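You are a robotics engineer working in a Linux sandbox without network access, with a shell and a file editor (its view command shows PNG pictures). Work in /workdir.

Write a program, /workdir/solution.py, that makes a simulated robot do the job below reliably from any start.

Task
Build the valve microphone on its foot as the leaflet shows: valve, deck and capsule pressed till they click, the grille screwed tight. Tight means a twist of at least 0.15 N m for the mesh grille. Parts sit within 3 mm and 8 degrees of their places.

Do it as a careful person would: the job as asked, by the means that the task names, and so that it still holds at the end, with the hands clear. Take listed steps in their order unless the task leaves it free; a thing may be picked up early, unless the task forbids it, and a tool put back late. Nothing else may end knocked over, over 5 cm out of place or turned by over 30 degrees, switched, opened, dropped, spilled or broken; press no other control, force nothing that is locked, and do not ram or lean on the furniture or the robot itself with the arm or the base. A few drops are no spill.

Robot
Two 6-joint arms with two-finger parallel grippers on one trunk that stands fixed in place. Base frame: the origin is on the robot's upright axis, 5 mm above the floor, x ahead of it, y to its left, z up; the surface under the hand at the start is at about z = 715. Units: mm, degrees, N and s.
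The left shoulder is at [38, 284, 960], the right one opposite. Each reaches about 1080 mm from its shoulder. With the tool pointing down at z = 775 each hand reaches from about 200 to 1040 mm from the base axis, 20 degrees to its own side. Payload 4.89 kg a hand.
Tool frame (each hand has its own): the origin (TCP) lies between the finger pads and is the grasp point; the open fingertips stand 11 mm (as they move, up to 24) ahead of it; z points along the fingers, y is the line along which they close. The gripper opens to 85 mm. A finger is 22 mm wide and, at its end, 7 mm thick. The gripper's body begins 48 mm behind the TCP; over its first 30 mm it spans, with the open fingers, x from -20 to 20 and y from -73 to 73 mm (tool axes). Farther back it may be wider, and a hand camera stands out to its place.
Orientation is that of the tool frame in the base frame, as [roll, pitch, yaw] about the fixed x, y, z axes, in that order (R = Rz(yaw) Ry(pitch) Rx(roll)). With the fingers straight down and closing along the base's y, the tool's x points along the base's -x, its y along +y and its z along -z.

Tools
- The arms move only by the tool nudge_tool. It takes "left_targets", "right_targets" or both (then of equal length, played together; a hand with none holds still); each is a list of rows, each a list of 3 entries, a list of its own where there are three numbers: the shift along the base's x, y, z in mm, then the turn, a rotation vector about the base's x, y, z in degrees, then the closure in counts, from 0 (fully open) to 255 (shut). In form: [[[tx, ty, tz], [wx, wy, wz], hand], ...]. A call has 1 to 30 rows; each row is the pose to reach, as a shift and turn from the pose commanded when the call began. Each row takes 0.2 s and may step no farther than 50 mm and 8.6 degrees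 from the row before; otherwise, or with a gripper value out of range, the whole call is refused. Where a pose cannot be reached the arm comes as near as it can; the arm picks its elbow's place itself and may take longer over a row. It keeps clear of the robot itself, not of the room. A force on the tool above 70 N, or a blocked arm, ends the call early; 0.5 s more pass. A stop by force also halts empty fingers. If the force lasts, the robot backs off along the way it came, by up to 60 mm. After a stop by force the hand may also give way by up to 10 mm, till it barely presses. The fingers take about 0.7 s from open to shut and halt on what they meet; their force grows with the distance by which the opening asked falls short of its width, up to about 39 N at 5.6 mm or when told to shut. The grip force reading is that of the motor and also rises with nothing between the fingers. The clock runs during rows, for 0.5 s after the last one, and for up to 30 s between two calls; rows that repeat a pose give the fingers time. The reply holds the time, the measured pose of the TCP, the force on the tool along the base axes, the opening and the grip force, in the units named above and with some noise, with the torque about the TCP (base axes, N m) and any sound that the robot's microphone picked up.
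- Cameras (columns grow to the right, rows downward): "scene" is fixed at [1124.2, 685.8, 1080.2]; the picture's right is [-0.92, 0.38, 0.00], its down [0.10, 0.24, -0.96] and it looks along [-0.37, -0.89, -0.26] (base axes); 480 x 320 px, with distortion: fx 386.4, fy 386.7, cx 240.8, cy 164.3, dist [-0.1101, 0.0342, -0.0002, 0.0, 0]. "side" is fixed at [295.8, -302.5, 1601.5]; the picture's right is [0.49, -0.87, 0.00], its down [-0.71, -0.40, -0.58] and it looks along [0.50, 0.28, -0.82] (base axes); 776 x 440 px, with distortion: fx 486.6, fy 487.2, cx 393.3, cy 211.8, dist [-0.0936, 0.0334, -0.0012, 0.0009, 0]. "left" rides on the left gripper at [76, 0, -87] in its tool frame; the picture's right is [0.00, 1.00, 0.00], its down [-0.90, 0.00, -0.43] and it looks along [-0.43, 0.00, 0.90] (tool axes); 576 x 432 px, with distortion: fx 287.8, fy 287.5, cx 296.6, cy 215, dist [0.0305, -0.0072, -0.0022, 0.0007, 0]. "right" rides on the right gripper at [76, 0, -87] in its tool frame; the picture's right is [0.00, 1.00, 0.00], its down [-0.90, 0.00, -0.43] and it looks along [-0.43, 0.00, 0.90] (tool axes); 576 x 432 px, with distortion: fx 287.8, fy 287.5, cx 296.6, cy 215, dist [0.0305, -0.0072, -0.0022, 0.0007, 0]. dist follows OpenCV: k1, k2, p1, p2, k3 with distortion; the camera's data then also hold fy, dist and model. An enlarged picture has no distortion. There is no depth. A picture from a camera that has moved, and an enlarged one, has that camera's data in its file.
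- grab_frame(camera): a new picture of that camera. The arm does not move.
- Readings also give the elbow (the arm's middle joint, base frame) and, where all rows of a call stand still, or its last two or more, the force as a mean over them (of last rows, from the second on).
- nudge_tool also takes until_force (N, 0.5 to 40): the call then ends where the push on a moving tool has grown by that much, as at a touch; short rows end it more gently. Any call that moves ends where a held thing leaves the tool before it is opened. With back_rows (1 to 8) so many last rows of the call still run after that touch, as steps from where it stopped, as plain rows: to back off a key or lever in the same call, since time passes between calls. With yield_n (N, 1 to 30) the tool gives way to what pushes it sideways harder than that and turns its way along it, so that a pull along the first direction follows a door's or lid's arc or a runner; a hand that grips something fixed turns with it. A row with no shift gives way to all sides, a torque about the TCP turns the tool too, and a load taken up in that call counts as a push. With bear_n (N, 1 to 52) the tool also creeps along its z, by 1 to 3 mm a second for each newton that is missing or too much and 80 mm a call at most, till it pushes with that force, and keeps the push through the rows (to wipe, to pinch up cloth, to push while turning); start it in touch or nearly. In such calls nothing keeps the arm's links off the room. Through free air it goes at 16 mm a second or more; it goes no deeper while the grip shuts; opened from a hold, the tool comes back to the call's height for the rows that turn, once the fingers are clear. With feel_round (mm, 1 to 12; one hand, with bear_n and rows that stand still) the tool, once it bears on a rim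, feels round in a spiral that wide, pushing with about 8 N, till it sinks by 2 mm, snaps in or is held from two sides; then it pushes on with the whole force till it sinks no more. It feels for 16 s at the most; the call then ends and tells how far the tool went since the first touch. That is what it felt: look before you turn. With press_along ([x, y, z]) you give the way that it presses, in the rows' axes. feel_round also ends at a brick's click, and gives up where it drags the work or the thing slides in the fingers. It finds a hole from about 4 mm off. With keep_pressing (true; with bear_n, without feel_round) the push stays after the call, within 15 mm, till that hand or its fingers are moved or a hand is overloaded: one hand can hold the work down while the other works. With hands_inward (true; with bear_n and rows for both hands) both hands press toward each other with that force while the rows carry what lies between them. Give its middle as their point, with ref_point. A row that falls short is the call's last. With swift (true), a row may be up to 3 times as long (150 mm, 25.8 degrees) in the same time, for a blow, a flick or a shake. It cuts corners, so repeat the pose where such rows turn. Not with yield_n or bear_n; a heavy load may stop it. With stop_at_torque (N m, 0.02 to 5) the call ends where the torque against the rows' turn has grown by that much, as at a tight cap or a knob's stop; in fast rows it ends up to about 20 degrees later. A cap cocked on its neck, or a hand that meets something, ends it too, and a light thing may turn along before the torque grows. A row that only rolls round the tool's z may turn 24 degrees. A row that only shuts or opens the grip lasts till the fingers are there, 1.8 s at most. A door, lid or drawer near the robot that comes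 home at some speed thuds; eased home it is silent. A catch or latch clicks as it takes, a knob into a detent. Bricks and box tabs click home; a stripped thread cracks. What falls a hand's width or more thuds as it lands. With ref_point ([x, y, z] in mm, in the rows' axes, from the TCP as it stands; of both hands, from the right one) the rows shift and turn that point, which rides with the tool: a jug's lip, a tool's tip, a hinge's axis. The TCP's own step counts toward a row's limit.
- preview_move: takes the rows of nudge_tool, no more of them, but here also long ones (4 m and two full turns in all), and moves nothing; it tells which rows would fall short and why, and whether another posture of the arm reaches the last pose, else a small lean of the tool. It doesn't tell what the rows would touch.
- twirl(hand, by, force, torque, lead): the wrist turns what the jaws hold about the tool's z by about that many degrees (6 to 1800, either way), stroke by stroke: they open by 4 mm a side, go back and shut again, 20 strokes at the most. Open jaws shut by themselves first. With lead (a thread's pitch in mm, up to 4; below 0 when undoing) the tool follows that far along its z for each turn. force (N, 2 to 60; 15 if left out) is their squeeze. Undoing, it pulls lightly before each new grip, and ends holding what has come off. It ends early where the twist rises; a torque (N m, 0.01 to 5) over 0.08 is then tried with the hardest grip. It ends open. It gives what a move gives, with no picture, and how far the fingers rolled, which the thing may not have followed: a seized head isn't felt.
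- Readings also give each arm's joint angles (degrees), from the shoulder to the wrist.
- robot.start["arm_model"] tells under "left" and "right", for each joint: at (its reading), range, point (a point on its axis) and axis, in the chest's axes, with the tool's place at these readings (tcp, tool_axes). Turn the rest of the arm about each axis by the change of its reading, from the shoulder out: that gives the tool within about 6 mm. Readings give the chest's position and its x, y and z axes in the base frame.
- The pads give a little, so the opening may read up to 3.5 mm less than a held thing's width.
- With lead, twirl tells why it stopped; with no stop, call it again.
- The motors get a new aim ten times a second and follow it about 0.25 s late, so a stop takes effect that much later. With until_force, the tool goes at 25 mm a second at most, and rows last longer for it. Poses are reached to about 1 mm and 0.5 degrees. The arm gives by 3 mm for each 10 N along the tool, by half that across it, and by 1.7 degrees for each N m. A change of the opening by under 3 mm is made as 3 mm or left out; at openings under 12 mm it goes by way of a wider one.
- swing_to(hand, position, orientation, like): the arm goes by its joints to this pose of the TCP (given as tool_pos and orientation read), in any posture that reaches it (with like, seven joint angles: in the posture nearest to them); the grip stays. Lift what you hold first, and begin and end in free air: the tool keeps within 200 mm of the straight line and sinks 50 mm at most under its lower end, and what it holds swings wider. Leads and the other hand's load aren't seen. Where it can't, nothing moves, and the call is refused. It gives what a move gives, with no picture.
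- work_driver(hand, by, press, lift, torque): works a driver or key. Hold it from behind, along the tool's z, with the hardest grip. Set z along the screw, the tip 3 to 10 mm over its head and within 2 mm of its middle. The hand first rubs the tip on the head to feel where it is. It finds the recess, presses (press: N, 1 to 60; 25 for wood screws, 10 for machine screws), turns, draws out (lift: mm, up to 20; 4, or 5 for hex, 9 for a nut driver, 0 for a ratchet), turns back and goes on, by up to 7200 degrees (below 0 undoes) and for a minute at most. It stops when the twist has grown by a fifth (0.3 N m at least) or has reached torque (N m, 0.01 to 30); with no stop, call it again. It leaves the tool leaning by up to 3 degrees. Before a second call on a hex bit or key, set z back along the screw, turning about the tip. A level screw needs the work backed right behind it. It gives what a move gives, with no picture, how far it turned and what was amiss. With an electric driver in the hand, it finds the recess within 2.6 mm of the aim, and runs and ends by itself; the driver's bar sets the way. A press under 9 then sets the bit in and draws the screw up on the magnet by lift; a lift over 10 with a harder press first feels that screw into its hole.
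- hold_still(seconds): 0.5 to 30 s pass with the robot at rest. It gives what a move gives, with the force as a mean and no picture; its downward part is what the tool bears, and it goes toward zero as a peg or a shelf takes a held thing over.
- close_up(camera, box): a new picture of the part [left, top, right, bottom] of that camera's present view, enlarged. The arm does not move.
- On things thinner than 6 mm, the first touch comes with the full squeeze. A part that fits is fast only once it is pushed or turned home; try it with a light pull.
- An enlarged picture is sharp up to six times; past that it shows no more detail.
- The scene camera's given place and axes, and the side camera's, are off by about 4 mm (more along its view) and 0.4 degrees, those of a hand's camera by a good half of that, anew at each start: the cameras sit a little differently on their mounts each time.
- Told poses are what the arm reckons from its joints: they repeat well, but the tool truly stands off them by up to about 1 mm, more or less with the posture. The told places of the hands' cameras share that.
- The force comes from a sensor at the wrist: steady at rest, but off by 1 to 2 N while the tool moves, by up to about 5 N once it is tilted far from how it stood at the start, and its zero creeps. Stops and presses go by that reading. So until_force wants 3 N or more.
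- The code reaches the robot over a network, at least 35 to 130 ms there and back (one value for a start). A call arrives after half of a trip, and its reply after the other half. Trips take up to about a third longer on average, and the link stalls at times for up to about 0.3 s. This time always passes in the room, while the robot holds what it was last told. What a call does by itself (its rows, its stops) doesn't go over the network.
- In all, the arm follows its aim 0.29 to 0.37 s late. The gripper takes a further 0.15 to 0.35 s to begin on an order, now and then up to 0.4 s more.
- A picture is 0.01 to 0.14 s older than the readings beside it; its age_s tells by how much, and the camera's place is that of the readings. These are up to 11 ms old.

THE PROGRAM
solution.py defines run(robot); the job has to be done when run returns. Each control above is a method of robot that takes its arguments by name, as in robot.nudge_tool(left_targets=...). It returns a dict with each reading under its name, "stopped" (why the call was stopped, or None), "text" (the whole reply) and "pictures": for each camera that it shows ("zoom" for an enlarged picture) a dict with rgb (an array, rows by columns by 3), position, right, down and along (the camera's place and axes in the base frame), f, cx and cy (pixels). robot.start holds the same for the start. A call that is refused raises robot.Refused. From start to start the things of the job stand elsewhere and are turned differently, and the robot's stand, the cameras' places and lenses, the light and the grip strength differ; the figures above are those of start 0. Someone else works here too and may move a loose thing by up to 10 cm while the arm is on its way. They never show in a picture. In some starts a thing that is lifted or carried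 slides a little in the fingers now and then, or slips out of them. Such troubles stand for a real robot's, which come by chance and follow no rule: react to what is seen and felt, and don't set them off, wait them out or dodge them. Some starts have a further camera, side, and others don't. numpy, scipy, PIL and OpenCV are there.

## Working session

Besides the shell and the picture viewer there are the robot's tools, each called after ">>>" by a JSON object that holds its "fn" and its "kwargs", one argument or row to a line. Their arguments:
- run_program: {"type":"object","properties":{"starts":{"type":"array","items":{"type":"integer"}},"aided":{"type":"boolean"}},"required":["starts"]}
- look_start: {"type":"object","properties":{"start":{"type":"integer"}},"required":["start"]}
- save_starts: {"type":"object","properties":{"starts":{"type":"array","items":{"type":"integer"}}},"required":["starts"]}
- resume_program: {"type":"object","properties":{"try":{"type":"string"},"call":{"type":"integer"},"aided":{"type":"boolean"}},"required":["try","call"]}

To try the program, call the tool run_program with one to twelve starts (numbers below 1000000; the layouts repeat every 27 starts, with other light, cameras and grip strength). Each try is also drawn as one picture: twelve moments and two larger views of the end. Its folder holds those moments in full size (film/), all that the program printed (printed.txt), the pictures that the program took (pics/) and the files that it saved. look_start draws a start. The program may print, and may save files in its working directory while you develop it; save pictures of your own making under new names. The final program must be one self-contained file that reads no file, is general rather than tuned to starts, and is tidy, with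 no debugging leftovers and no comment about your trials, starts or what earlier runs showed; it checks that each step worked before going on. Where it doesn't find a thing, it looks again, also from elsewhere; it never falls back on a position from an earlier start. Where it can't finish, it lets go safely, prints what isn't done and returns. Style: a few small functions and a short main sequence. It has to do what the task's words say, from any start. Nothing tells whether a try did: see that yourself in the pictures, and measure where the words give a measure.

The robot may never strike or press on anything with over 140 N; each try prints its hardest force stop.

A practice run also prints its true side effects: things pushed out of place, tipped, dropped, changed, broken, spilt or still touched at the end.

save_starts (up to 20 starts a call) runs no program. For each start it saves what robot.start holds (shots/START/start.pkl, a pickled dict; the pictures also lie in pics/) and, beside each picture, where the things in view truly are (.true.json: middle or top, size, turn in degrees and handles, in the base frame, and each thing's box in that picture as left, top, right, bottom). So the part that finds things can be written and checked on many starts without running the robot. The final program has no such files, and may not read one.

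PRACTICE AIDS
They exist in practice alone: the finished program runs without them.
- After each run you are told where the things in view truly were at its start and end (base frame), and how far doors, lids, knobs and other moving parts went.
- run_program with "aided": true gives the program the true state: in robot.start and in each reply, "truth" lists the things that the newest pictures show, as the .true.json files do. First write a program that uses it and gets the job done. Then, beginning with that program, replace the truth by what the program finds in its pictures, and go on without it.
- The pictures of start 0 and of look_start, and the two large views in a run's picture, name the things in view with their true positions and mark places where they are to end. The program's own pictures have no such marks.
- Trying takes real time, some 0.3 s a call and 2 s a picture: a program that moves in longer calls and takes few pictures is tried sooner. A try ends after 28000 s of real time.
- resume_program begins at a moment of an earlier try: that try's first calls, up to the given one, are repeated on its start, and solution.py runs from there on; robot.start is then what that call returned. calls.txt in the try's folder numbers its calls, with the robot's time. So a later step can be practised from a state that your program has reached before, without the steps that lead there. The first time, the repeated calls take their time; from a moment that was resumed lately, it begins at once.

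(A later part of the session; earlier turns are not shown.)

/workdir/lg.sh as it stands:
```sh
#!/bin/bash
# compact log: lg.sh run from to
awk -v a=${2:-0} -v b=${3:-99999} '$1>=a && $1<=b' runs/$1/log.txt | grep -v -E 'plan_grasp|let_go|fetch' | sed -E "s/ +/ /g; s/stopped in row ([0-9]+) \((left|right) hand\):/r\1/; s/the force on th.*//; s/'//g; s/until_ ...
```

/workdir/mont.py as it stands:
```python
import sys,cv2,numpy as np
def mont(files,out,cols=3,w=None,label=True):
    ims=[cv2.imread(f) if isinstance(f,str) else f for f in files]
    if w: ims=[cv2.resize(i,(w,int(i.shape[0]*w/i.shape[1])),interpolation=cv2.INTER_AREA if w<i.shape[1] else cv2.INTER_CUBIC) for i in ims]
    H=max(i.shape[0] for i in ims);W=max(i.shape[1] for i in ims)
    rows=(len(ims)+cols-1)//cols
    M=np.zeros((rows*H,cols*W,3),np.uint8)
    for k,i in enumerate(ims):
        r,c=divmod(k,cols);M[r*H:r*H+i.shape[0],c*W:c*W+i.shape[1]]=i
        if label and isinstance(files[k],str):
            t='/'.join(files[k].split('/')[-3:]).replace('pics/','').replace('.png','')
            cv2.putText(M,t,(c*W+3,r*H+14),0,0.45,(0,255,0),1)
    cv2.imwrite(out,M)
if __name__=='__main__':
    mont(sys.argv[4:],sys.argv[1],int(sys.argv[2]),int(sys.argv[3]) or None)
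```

```bash
cd /workdir && W=150 ./lg.sh 048_start4 473 525 | grep -v -E "^[0-9]+ [0-9.]+ fit#[0-9]+ examine" | cut -c1-120 | head -24; ls runs/048_start4/dbg | grep keyed_deck;  python3 mont.py v/a.png 2 700 runs/048_start4/dbg/*keyed_deck* runs/048_start4/dbg/{124,129}*
```

```text
 476 921.9 fit#151 examine deck 2 0.89 [-0.15 0.39 -0.02] [-0.25 0.26 0.] sw 0.08
 476 921.9 fit#153 examine deck 2 0.65 [0.11 0.4 -0.1] [0.31 0.3 -0.] sw -0.08
 476 921.9 fit#155 examine deck 2 0.89 [0.02 -0. -0.11] [0. 0. -0.] sw 0.05
 476 921.9 pick right deck grip(tilt 0 cost 6)
 479 927.7 fit#156 pick deck 1 0.88 [0.19 -0.11 0.3] [-0. -0. 0.] sw 0.19
 479 927.7 fit#158 pick deck 3 0.87 [0.07 -0.03 0.25] [-0. -0. 0.] sw 0.03
 484 936.8 fit#159 check_hold deck 1 0.83 [-0.31 0.09 -0.15] [0.08 -0.42 0.] sw 0.26
 484 936.8 fit#160 check_hold deck 1 0.83 [-0.44 0.1 0.04] [0.21 -0.4 0.] sw 0.10
 484 936.8 show_underside right
 487 946.7 fit#161 show_underside deck 1 0.64 [-1.32 -0.62 0.57] [0.29 -0.5 0.] sw 0.01
 487 946.7 fit#162 keyed deck 1 0.78 [-0.08 0.12 -0.29] [-0.23 0.18 0.02] sw 0.01
 488 951.6 insert right
 488 951.6 lower right
 491 957.2 fit#163 check_hold deck 1 0.32 [1.06 -0.09 1.43] [0.02 -3.26 -0.] sw 0.44
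 491 957.2 fit#164 check_hold deck 1 0.85 [-0.96 0.07 -3.38] [0.17 -1.46 0.] sw 0.11
 492 957.2 fit#165 check_foot foot 1 0.75 [-0.5 0.27 -0.] [-0. 0. 1.07] sw 0.10
 494 958.7 fit#166 check_hold deck 1 0.85 [-0.01 0. 0.03] [0.03 -0. 0.] sw 0.08
 494 958.7 fit#167 check_hold deck 1 0.85 [-0.04 -0. 0.07] [0.05 -0.01 0.] sw 0.04
 495 958.7 fit#168 check_foot foot 1 0.72 [0.14 -0.12 -0.01] [-0. 0. 0.1] sw -0.00
 497 961.6 > r {uf: 4} [806.6,-311.5,895.5] F [0.2,0.2,2.5] M [-0.04,0.01,-0.01] w 40.0 r6 the force on t
 497 961.6 = 1.00
 499 964.4 check_seat right deck 5.00
 500 964.4 fit#169 check_seat deck 1 0.91 [-0.06 -0.26 0.17] [0.1 -0.45 0.] sw 0.03
 500 964.4 press right deck
127_keyed_deck.jpg
162_keyed_deck.jpg
```

View /workdir/v/a.png

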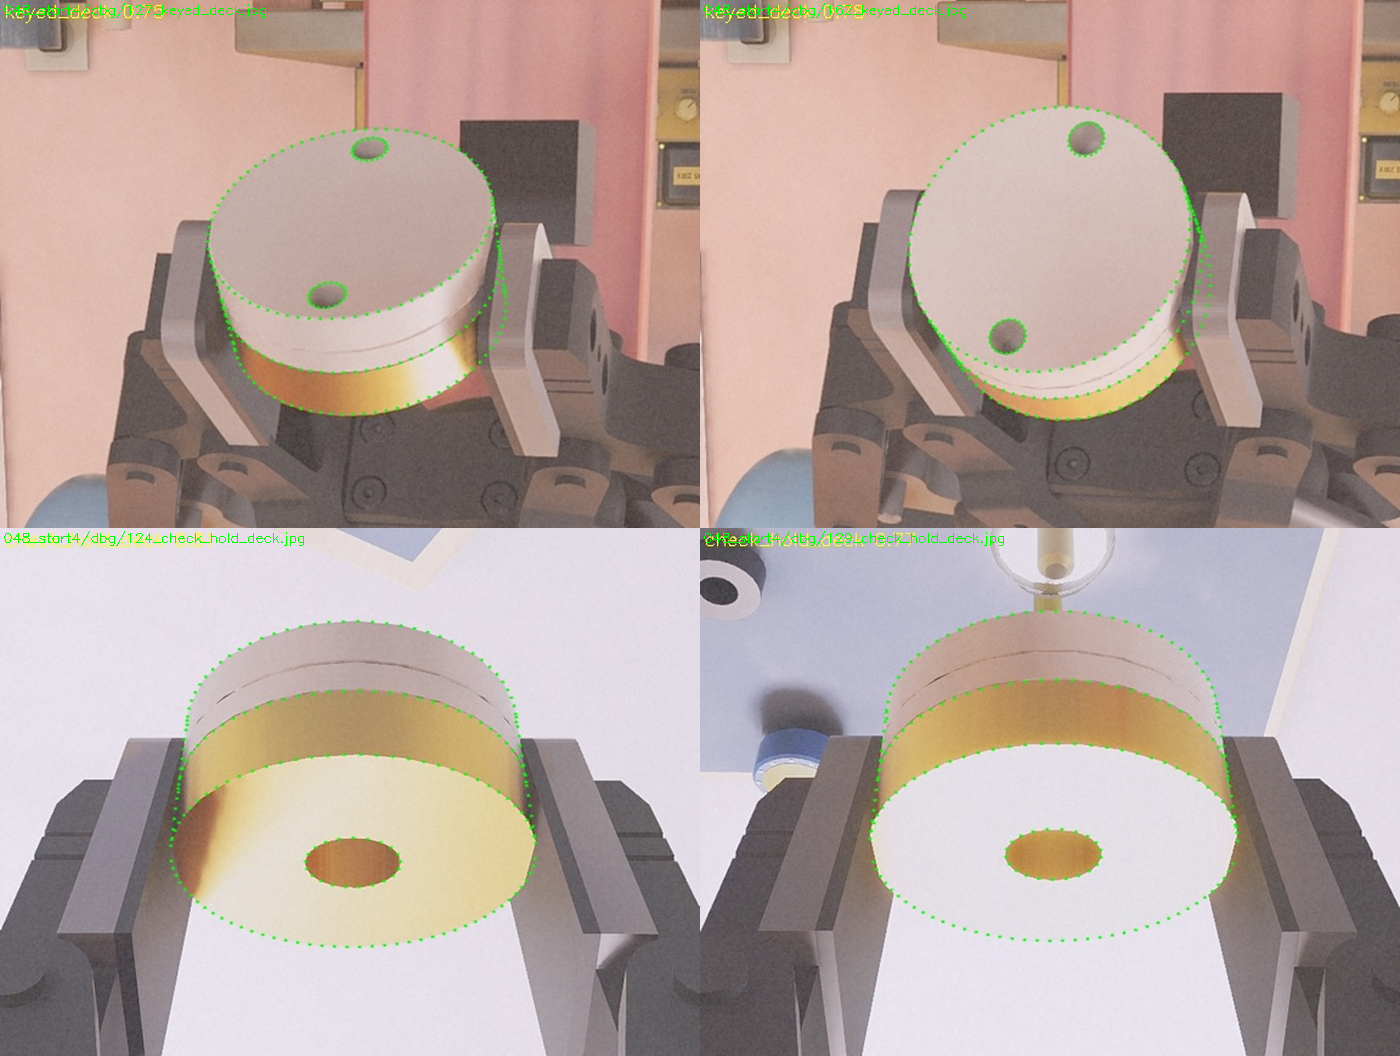

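```bash
cd /workdir && W=150 ./lg.sh 048_start6 397 432 | cut -c1-120; echo ...; W=150 ./lg.sh 048_start6 480 512 | grep -v "fit#.*examine"| cut -c1-120;  echo; W=150 ./lg.sh 048_start4 699 748 | grep -v "fit#.*examine" | cut -c1-120; echo;  W=150 ./lg.sh 048_start1 264 306 | cut -c1-120
```

```text
 397 663.9 CHECKPOINT grille real 810
 397 663.9 ===== grille
 397 663.9 examine left grille
 402 674.0 fit#165 examine grille 2 0.53 [1.11 -0.1 0.26] [-0.05 0.23 0.] sw 0.57
 402 674.0 fit#167 examine grille 2 0.43 [-1.13 -0.52 -1.43] [0.23 -2.57 -0.] sw 0.54
 402 674.0 fit#169 examine grille 2 0.53 [-0.01 -0. 0.02] [-0.01 -0.02 0.] sw 0.56
 402 674.0 pick left grille grip(tilt -42 cost 20)
 405 681.0 fit#170 pick grille 1 0.55 [0.26 -0.41 -0.31] [-0.06 -0.13 0.] sw 0.36
 405 681.0 fit#172 pick grille 3 0.53 [0.11 -0.12 0.03] [0.23 0.15 -0.] sw 0.41
 410 690.1 fit#173 check_hold grille 1 0.59 [-0.58 -0.22 -0.25] [-0.04 2.73 0.] sw -0.11
 410 690.1 fit#174 check_hold grille 1 0.59 [0.3 -0.31 -1.15] [-0.27 -0.58 -0.] sw 0.38
 410 690.1 insert left
 410 690.1 lower left
 413 696.5 fit#175 check_hold grille 1 0.51 [0.88 -0.17 -0.17] [0.02 -2.49 0.] sw 0.14
 413 696.5 fit#176 check_hold grille 1 0.52 [-0.38 -0.07 -0.93] [0.27 2.04 0.] sw 0.38
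 414 696.5 fit#177 check_foot foot 1 0.00 [0. 0. 0.] [0. 0. 0.] sw 0.00
 415 699.3 seek_foot left
 431 741.4 fit#179 seek_foot foot 3 0.70 [0.51 0.29 -0.54] [-0. 0.01 -0.14] sw -0.00
 431 741.4 fit#181 seek_foot foot 3 0.70 [0.04 0.02 -0.14] [-0. 0. -0.3] sw -0.00
 431 741.4 = 0.00
 431 741.4 lower left
...
 480 857.6 > l {uf: 3} [530.1,-103.5,766.4] F [-0.1,-1.2,1.0] M [0.14,-0.08,-0.08] w 46.0 r6 
 486 865.6 ===== grille
 487 867.1 examine left grille
 492 876.8 pick left grille grip(tilt 8 cost 8)
 495 884.8 fit#205 pick grille 1 0.65 [-0.1 0.12 -0.07] [-0. 0. -0.] sw 0.22
 495 884.8 fit#207 pick grille 3 0.64 [-0.06 0.05 -0.09] [-0. -0. -0.] sw 0.26
 500 893.7 fit#208 check_hold grille 1 0.71 [0.05 0.02 -0.37] [0.12 -0.03 -0.] sw -0.26
 500 893.7 fit#209 check_hold grille 1 0.72 [0.42 0.03 -0.74] [0.19 -0.03 -0.] sw 0.16
 500 893.7 insert left
 500 893.7 lower left
 503 897.9 fit#210 check_hold grille 1 0.72 [0.07 0.01 -0.4] [0.11 0.05 -0.] sw -0.34
 503 897.9 fit#211 check_hold grille 1 0.73 [0.5 0.01 -0.82] [0.18 0.05 -0.] sw 0.15
 504 897.9 fit#212 check_foot foot 1 0.71 [-0.51 0.03 -0.] [-0. -0. 0.06] sw -0.10
 506 899.7 fit#213 check_hold grille 1 0.73 [0.05 0.01 -0.41] [0.11 0.11 -0.] sw -0.31
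 506 899.7 fit#214 check_hold grille 1 0.73 [0.45 0.01 -0.82] [0.18 0.11 -0.] sw 0.16
 507 899.7 fit#215 check_foot foot 1 0.67 [0.12 -0.36 0.01] [-0. -0. -0.11] sw -0.04
 509 902.5 > l {uf: 4} [803.0,-86.4,916.1] F [1.3,-0.8,1.1] M [0.17,-0.06,0.03] w 46.0 r5 
 509 902.5 = 1.00
 511 905.2 check_seat left grille 9.00
 512 905.2 fit#216 check_seat grille 1 0.75 [0.28 0.1 0.01] [0.07 -0.09 -0.] sw 0.23
 512 905.2 screw left grille

 699 1371.8 pick right foam grip(tilt 0 cost 6)
 702 1378.4 fit#255 pick foam 1 0.85 [-0.28 -0.12 -0.06] [-0. -0. -0.] sw 0.19
 702 1378.4 fit#257 pick foam 3 0.86 [-0.06 -0.07 -0.25] [-0. -0.01 0.] sw 0.28
 705 1385.0 > r {} [638.9,-168.6,758.4] F [0.1,0.4,1.9] M [-0.05,0.03,-0.01] w 64.5 r1 the held thing left the tool; the
 705 1385.0 !! Lost the fingers missed the foam
 705 1385.0 empty_hands
 709 1390.0 find_parts
 734 1408.2 = 1.00
 734 1408.2 ===== foam
 734 1408.2 examine right foam
 739 1420.7 pick right foam grip(tilt 0 cost 6)
 742 1427.9 fit#264 pick foam 1 0.86 [-0.19 0.27 0.15] [0. -0. 0.] sw 0.36
 742 1427.9 fit#266 pick foam 3 0.84 [-0.06 0.1 0.07] [0. -0.01 0.] sw 0.24
 746 1436.2 > r {uf: 6} [638.2,-169.5,804.0] F [0.3,-0.4,1.4] M [0.06,0.05,-0.03] w 56.0 r9 the held thing left the tool
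 746 1436.2 !! Lost the foam slipped out of the fingers
 746 1436.2 empty_hands

 265 394.9 fit#84 examine capsule 2 0.88 [-0.7 0.23 0.2] [0.28 0.31 0.] sw -0.19
 265 394.9 fit#86 examine capsule 2 0.56 [0.64 0.26 -6.24] [-0.34 0.21 -0.] sw -0.16
 265 394.9 fit#88 examine capsule 2 0.88 [-0.02 0.03 -0.01] [-0. -0. -0.] sw -0.20
 265 394.9 pick left capsule grip(tilt 0 cost 8)
 269 405.1 fit#89 pick capsule 1 0.78 [-0.37 0.06 0.03] [-0. -0. 0.] sw -0.14
 269 405.1 fit#91 pick capsule 3 0.78 [-0.06 -0.01 0.] [-0. -0. -0.] sw -0.14
 272 411.2 !! Lost the fingers missed the capsule
 272 411.2 empty_hands
 276 416.6 find_parts
 301 434.6 = 1.00
 301 434.6 ===== capsule
 301 434.6 examine left capsule
```

```bash
cd /workdir && wc -l src/*.py && cat src/p9_job.py
```

```text
  251 src/p1_base.py
  146 src/p2_shapes.py
  177 src/p3_fit.py
  104 src/p4_stereo.py
  165 src/p5_plan.py
  130 src/p6_find.py
  136 src/p7_survey.py
  147 src/p8_grasp.py
  406 src/p9_job.py
 1662 total


# ---------------------------------------------------------------- handling the parts

def examine(world, arm, part):
    """Measure a loose part from close by; gives it as it is, and the views."""
    others = world.others(part)
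    arm.open_to(85)
    views = (views_of(world, arm, part.middle, part.reach + 16, (200, 260), 2, 20)
             or views_of(world, arm, part.middle, part.reach + 16, (330, 400), 2, 12))
    fits = []
    for start in both_ways(part):
        swivels = [shift(*start.middle) @ turn(z=angle) @ shift(*-start.middle) for angle in (0, -5, 5)]
        fit = best([slide(placed(start, swivel @ start.pose), views, grid(18, 1.2), others) for swivel in swivels], 1)[0]
        fit.swell = 0
        locate(fit, views, [4, 4, 3, 3, 3, 0.01, 1], fit.pose[:3, :3], others, 85, slack=5, reaches=(1.3, 0.8, 0.5, 0.3))
        fits += both_ways(fit)
    part = max((slide(fit, views, hiders=others) for fit in fits), key=lambda fit: fit.evidence)
    if abs(part.pose[2, 2]) > 0.999:
        upright = turn(*np.degrees(np.cross(part.pose[:3, 2], UP)) * np.sign(part.pose[2, 2]))
        part.pose = shift(*part.middle) @ upright @ shift(*-part.middle) @ part.pose
    spread = [1, 1, 1, sway(part), sway(part), 0.01, 0.5]
    if locate(part, views, spread, part.pose[:3, :3], others, 85) < 0.38 or abs(part.swell) > 3:
        raise Lost('the %s is not where it was' % part.name)
    if part.name == 'card':
        part = keyed(part, views, others)
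    else:
        part.pose, part.spin_known = part.pose @ turn(z=bearing(part.pose[2, :3])), False
    world.parts[part.name] = part
    return part, views


def both_ways(part):
    return [part, placed(part, part.pose @ end_for_end(part))]


def sway(part):
    """By how many degrees a loose part's axis may be off: not at all if it stands squarely."""
    return 0.01 if abs(part.pose[2, 2]) > 0.9999 else 0.5


def keyed(part, views, hiders=()):
    """The part, turned so that its two holes lie as the views show them."""
    part = spun(part, views, hiders)
    locate(part, views, [0.5, 0.5, 0.5, sway(part), sway(part), 4, 0.01], part.pose[:3, :3], hiders)
    part.spin_known = True
    return part


def pick(world, arm, part, grip, views):
    """Take the part with this grip, after a last look, and lift it."""
    arm.opening = min(grip.width + OPENING, 85)
    arm.open_to(arm.opening)
    travel(world, arm, part.pose @ grip.pose @ shift(z=-STANDOFF))
    last, others = arm.look(part.middle, part.reach + 10), world.others(part)
    spread = [1, 1, 1, sway(part), sway(part), 2 if part.name == 'card' else 0.01, 0.7]
    if locate(copy.copy(part), [last], spread, part.pose[:3, :3], others, arm.width, slack=2) < 0.33:
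        raise Lost('the %s has been moved' % part.name)
    locate(part, views + [last], spread, part.pose[:3, :3], others, arm.width)
    arm.go(part.pose @ grip.pose @ shift(z=-25), until_force=8)
    arm.go(part.pose @ grip.pose, mm=2.5, until_force=6)
    held = inv(arm.pose) @ part.pose
    held[1, 3] -= apply(held, grip.pose[None, :3, 3] * UP)[0, 1]
    arm.open_to(grip.width - 5 if part.name == 'foam' else 0)
    if abs(arm.width + 2 - grip.width) > 4.5:
        raise Lost('the fingers missed the %s' % part.name)
    arm.part, arm.held, arm.gripped = part, held, held
    lift(world, arm)
    arm.clicks_owed = int(part.name in CLICKING)
    check_hold(arm)


def lift(world, arm):
    """Raise the held part till it is free; let go if it holds fast."""
    name = arm.part.name
    if arm.move(shift(z=headroom(world, arm.part, arm.part.pose)) @ arm.pose, mm=5, until_force=6)['stopped']:
        let_go(arm)
        arm.clicks_owed = 0
        raise Lost('the %s does not come free' % name)


def check_hold(arm):
    """See how the part now sits between the fingers, unless they squeeze it out of shape."""
    part = arm.part
    if part.name == 'foam':
        return
    views = [arm.look(part.middle, part.reach + 9)]
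    across, axis = arm.pose[:3, 1], part.pose[:3, 2]
    axes = Rotation.from_matrix(np.c_[np.cross(across, axis), across, axis]).as_matrix()
    spin = 3 if part.name == 'card' else 0.01
    firm, slid = (placed(part, arm.pose @ arm.gripped) for _ in range(2))
    firm.support = locate(firm, views, [0.5, 0.5, 0.6, 0.1, 1, spin, 0.7], axes, width=arm.width, slack=1.5)
    slid.support = locate(slid, views, [1.5, 0.5, 5, 0.3, 6, spin, 0.7], axes, width=arm.width, slack=9,
                          reaches=(2, 1.3, 0.8, 0.5, 0.3, 0.2))
    fit = slid if slid.support > firm.support + 0.1 else firm
    if fit.support < 0.28:
        raise Lost('the %s does not sit in the fingers as it should' % part.name)
    part.pose, arm.held = fit.pose, inv(arm.pose) @ fit.pose
    if fit is slid:
        arm.gripped = arm.held


def let_go(arm):
    """Open the fingers a little and draw them back."""
    arm.part = None
    arm.open_to(arm.opening)
    arm.go(arm.pose @ shift(z=-STANDOFF), mm=15)


def best_turn(world, arm, goals):
    """Of these poses for the held part, the one with the most room for the arm."""
    rise = headroom(world, arm.part, goals[0])
    poses = np.array(goals) @ inv(arm.held)
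    costs = awkwardness(world, arm, poses, arm.width + 2, rise) + outlook(world, arm.part, np.array(goals))
    if costs.min() >= NEVER:
        raise NoWay('the %s cannot be put there with this grip' % arm.part.name)
    return goals[np.argmin(costs + 0.2 * norm(poses[:, :3, 0] - arm.pose[:3, 0], axis=1))]


def set_down(world, arm):
    """Put the held part on a free spot: upright if the grip allows, else on its side."""
    part, pads_level = arm.part, turn(z=90 - bearing(arm.held[1, :3]))
    for tilts in (*rests(part), (180,)):
        with contextlib.suppress(NoWay):
            goal = best_turn(world, arm, np.vstack([spins(stand) for stand in stands(world, arm, part, tilts)]) @ pads_level)
            travel(world, arm, shift(z=45) @ goal @ inv(arm.held))
            arm.go(shift(z=6) @ goal @ inv(arm.held), mm=10)
            arm.move(shift(z=-8) @ goal @ inv(arm.held), mm=1.5, until_force=3)
            return let_go(arm)
    raise NoWay('there is no place to put the %s down' % part.name)


def show_underside(world, arm):
    """Let the other hand's camera find the holes under the held deck."""
    viewer, deck = world.partner(arm), arm.part
    poses = [frame((x, 30 * arm.side + y, world.table + z)) @ turn(z=-yaw * arm.side) @ turn(y=-tilt) @ DOWN
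             for z in (230, 280) for y in (0, 100) for x in (560, 480) for yaw, tilt in ((90, 60), (70, 70))]
    poses = [pose for pose in poses if world.clearance(arm, joints_for(arm.side, pose[None]))[0] > 30]
    for _ in visit(world, arm, poses):
        spots = viewpoints(world, viewer, deck.middle, (260, 310), 999, (50, 60, 70, 80), (0,), 25)
        spots.sort(key=lambda pose: unit((pose @ viewer.eye)[:3, 3] - deck.middle) @ deck.pose[:3, 2])
        for _ in visit(world, viewer, spots[:6:2]):
            views, fit = [viewer.look(deck.middle, deck.reach + 14)], copy.copy(deck)
            if locate(fit, views, [4, 4, 4, 1, 1, 0.01, 0.5], fit.pose[:3, :3], slack=9) > 0.35:
                spin = turn(z=difference(deck.pose, keyed(fit, views).pose)[1] @ deck.pose[:3, 2])
                arm.held, arm.gripped, deck.spin_known = arm.held @ spin, arm.gripped @ spin, True
                return park(world, viewer, world.foot.middle)
        park(world, viewer, world.foot.middle)
    raise Trouble('the holes under the deck were not seen')


def plan_fetch(world, arms, part, reluctance):
    """The arm and the grip to take the part with, and whether it can be built in with that grip."""
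    options = [(0, world.builder, None)] + [
        (reluctance * (k + 1) + 10 * (arm is not world.builder), arm, tilts)
        for k, tilts in enumerate(rests(part)) for arm in arms if k == 0 or part.pose[2, 2] < 0.5]
    cost, chosen = np.inf, (None, None, False)
    for extra, arm, tilts in options:
        if arm in arms and extra < cost:
            grip = plan_grasp(world, arm, part, stands(world, arm, part, tilts) if tilts else seats(world, part))
            if grip and grip.cost + extra < cost:
                cost, chosen = grip.cost + extra, (arm, grip, not tilts)
    return chosen


def fetch(world, name):
    """End with the part in the building hand, held so that it can be built in; turn or pass it over if need be."""
    for reluctance in (25, 30, 60, 120, 240):
        armless = copy.copy(world)
        armless.arms = []
        arm, _, _ = plan_fetch(armless, [world.builder, world.partner(world.builder)], world.parts[name], reluctance)
        if not arm:
            break
        park(world, world.partner(arm), world.parts[name].middle)
        part, views = examine(world, arm, world.parts[name])
        _, grip, final = plan_fetch(world, [arm], part, reluctance)
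        if grip:
            pick(world, arm, part, grip, views)
            if final:
                return
            set_down(world, arm)
    raise Lost('the %s cannot be gripped where it seems to be' % name)


# ---------------------------------------------------------------- building

# How far above its seat a part may stand before it is pressed or screwed home.
PROUD = collections.defaultdict(float, valve=7.3, deck=2.5, capsule=2.5, grille=6.5, foam=35)
CLICK_FORCES, GENTLE_FORCES = (12, 20, 28, 36, 44) + (52,) * 10, (7,)
TOLERANCE, TIGHT = 2.5, 0.15


def check_foot(world, arm):
    """Measure the foot from where the hand stands; tells whether it is still in its place."""
    foot = copy.copy(world.foot)
    foot.pose = shift(z=world.level(foot.middle[None])[0] - foot.pose[2, 3]) @ foot.pose
    views = [arm.look(foot.pose[:3, 3] + UP * 0.45 * foot.height, 0.9 * foot.reach)]
    there = locate(foot, views, [2, 2, 0.15, 0.01, 0.01, 2, 0.3], hiders=[arm.part], width=arm.width, slack=6,
                   reaches=(1.3, 0.8, 0.5, 0.3, 0.2)) > 0.45
    if there:
        world.parts['foot'] = foot
    return there


def lower(world, arm):
    """Bring the held part over its seat and down; tells whether it got there."""
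    name, proud = arm.part.name, max(PROUD[arm.part.name], TOLERANCE)
    height, guided = np.array(SEATS[name]) * world.size
    goals = [pose for seat in seats(world, arm.part) for pose in spins(seat)[::HALF_TURN if name in KEYED else 1]]
    seat = inv(world.foot.pose) @ best_turn(world, arm, goals)

    def tool(above):
        return world.foot.pose @ shift(z=above) @ seat @ inv(arm.held)
    travel(world, arm, tool(world.foot.height - height + 20))
    for above in sorted({world.foot.height + 12, guided + 6}, reverse=True):
        arm.ease(tool(above - height), until_force=5)
        check_hold(arm)
        if not check_foot(world, arm):
            lift(world, arm)
            seek_foot(world, arm)
            return False
    arm.go(tool(guided - height + 3))
    arm.move(tool(proud - 7.5), mm=2.5, until_force=4)
    for feel in (0, 0, 1.5, 2.5):
        if arm.pose[2, 3] > tool(proud)[2, 3]:
            if feel:
                arm.bear([arm.pose] * 3, 9, feel_round=feel)
            arm.move(shift(z=tool(-12)[2, 3] - arm.pose[2, 3]) @ arm.pose, mm=2.5, until_force=17 if name == 'valve' else 9)
    if arm.pose[2, 3] > tool(proud)[2, 3] or norm((arm.pose - tool(0))[:2, 3]) > 4:
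        lift(world, arm)
        return False
    return True


def insert(world, arm):
    """Put the held part on the foot and let go of it."""
    part = arm.part
    if not any(lower(world, arm) for _ in range(3)):
        raise Trouble('the %s does not go into its place' % part.name)
    let_go(arm)
    if not check_seat(world, arm, part, PROUD[part.name] + TOLERANCE):
        raise Trouble('the %s sits askew' % part.name)


def above_seat(world, part):
    """How far above its seat the part stands; NEVER unless it is upright on the foot's axis."""
    offsets = [inv(seat @ shift(z=part.height / 2)) @ part.pose @ shift(z=part.height / 2) for seat in seats(world, part)]
    return min(abs(o[2, 3]) if norm(o[:2, 3]) < 3 and o[2, 2] > 0.99 else NEVER for o in offsets)


def check_seat(world, arm, part, allowed):
    """Tell whether a part on the foot stands at most so far above its seat; if it seems not to, look from more sides."""
    views, heights = [arm.look(part.middle, part.reach + 20)], np.outer(np.arange(-PROUD[part.name] - 4, 8, 0.7), UP)
    for doubt in (1, 0):
        if not doubt:
            views += views_of(world, arm, part.middle, part.reach + 20, (220, 280), 2, 20)
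        fit = slide(part, views, heights, [world.foot])
        support = locate(fit, views, [0.5, 0.5, 3, 0.5, 0.5, 0.01, 0.2], hiders=[world.foot], width=arm.width, slack=2)
        if support > 0.3 + 0.1 * doubt and above_seat(world, fit) < allowed - doubt:
            break
    if support <= 0.3:
        raise Lost('the %s is not on the foot' % part.name)
    part.pose = fit.pose
    return above_seat(world, part) < allowed


def press(world, arm, part, forces):
    """Push straight on the part's top with the shut fingers, harder and then rocking, till it clicks."""
    top = SEATS[part.name][0] * part.size + part.height
    options = [(3 * cost + extra, pose) for *tilt, cost in TILTS[:9]
               for poses in [spins(world.foot.pose) @ pads_at(top + 1, 0, *tilt)]
               for pose, extra in zip(poses, awkwardness(world, arm, poses, 0, 40, [part.name], back=0)
                                      + 0.2 * norm(poses[:, :3, 0] - arm.pose[:3, 0], axis=1))]
    cost, goal = min(options, key=lambda option: option[0])
    if cost >= NEVER:
        raise NoWay('there is no room to press the %s' % part.name)
    arm.open_to(0)
    travel(world, arm, shift(z=PROUD[part.name] + 20) @ goal)
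    arm.move(shift(z=-8) @ goal, mm=2.5, until_force=4)
    for k, force in enumerate(forces):
        rock = 0.25 * max(k - 6, 0) * turn(z=90 * k)[:3, 0]
        arm.bear([shift(*rock + UP * (arm.pose - goal)[2, 3]) @ goal] * 10, force)
        if arm.clicks_owed <= 0:
            break
    for _ in range(2):
        arm.go(shift(z=35) @ goal, mm=10)
    arm.open_to(60)


def plan_stroke(world, arm, grille):
    """The grip's width, and the tool poses of as long a clockwise stroke on the grille as the arm can make."""
    axis = frame(grille.pose[:3, 3], world.foot.pose[:3, :3])
    for grip in grips(grille):
        poses = axis @ np.array([turn(z=-angle) for angle in range(0, 600, 8)]) @ grip.pose
        free = awkwardness(world, arm, poses, grip.width, 5, [grille.name]) < 15
        runs = [[pose for pose, _ in run] for usable, run in itertools.groupby(zip(poses, free), lambda pair: pair[1])
                if usable]
        if runs and len(max(runs, key=len)) > 7:
            return grip.width, max(runs, key=len)[:30]
    raise NoWay('there is no room to turn the grille')


def tighten(arm, stroke, zero):
    """Turn on in small steps till the twist at rest is well above what is asked; tells whether it got there."""
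    twists = [0, 0]
    for pose in (pose for pair in zip(stroke, stroke[1:8]) for pose in between(*pair, degrees=1.2)):
        unhindered(arm.bear([pose] * 3, 16))
        twists.append(arm.torque[2] - zero)
        if min(twists[-3:]) > 1.5 * TIGHT or twists[-1] > 2.5 * TIGHT:
            return True
    return False


def screw(world, arm, grille):
    """Run the grille down and tighten it, always bearing down: else the deck lifts, or the foot turns along."""
    width, stroke = plan_stroke(world, arm, grille)
    arm.opening, snug = width + OPENING, False
    arm.open_to(arm.opening)
    travel(world, arm, stroke[0] @ shift(z=-STANDOFF))
    for _ in range(400 // len(stroke)):
        arm.go(stroke[0], mm=5, until_force=6)
        zero = arm.torque[2]
        arm.open_to(0)
        if abs(arm.width + 2 - width) > 4.5:
            raise Lost('the fingers missed the grille')
        poses = shift(z=(arm.pose - stroke[0])[2, 3] - 1) @ stroke
        if snug and tighten(arm, poses, zero):
            return let_go(arm)
        snug = not snug and arm.bear(poses[1:], 12, stop_at_torque=0.08)['stopped']
        reached = np.argmin([norm(difference(arm.pose, pose)[1]) for pose in stroke])
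        arm.open_to(arm.opening)
        unhindered(arm.follow(shift(z=7) @ stroke[reached::-1]))
    raise Trouble('the grille does not get tight')


def build_in(world, name):
    """Do one step of the leaflet."""
    arm = world.builder
    if name not in world.parts:
        raise Lost('the %s has not been found' % name)
    if above_seat(world, world.parts[name]) >= PROUD[name] + TOLERANCE:
        fetch(world, name)
        if name == 'deck':
            show_underside(world, arm)
        park(world, world.partner(arm), world.foot.middle)
        insert(world, arm)
    part = world.parts[name]
    if name == 'grille':
        screw(world, arm, part)
    elif arm.clicks_owed > 0 or above_seat(world, part) >= TOLERANCE:
        press(world, arm, part, CLICK_FORCES if name in CLICKING else GENTLE_FORCES)
    if not check_seat(world, arm, part, TOLERANCE) or arm.clicks_owed > 0:
        raise Trouble('the %s did not go home' % name)
    world.parts['foot'] = Part('foot', world.size, world.foot.pose, (*world.foot.built, world.parts.pop(name).name))


# ---------------------------------------------------------------- the job

def empty_hands(world):
    """Put down what a hand still holds, and open it."""
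    for arm in world.arms:
        if arm.part:
            lift(world, arm)
            set_down(world, arm)
        elif arm.closure:
            let_go(arm)
        arm.open_to(85)


def insist(world, task, *names):
    """Do a task; after a mishap, free the hands, seek what was lost and begin again."""
    mishap = None
    for attempt in range(9):
        try:
            if mishap:
                empty_hands(world)
            if names and (isinstance(mishap, Lost) or attempt % 3 == 2):
                near = [world.parts[name].middle for name in names if name in world.parts]
                if attempt % 3 == 2:
                    seek_foot(world, world.builder)
                if not find_parts(world, names, *near):
                    raise Lost('the %s is nowhere to be seen' % names)
            return task(world, *names)
        except Trouble as trouble:
            print('Mishap:', trouble)
            mishap = trouble
            world.mishaps += [arm.pose for arm in world.arms]
    raise mishap


def withdraw(world):
    empty_hands(world)
    for arm in world.arms if world.parts else ():
        park(world, arm, world.foot.middle)


def run(robot):
    world = World([Arm(robot, name) for name in SIDES])
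    try:
        insist(world, survey)
        for name in SEATS:
            insist(world, build_in, name)
    except Trouble as trouble:
        print('Stopped, because %s. Not built in: %s.' % (trouble, ', '.join(world.to_do)))
    with contextlib.suppress(Trouble):
        insist(world, withdraw)
```

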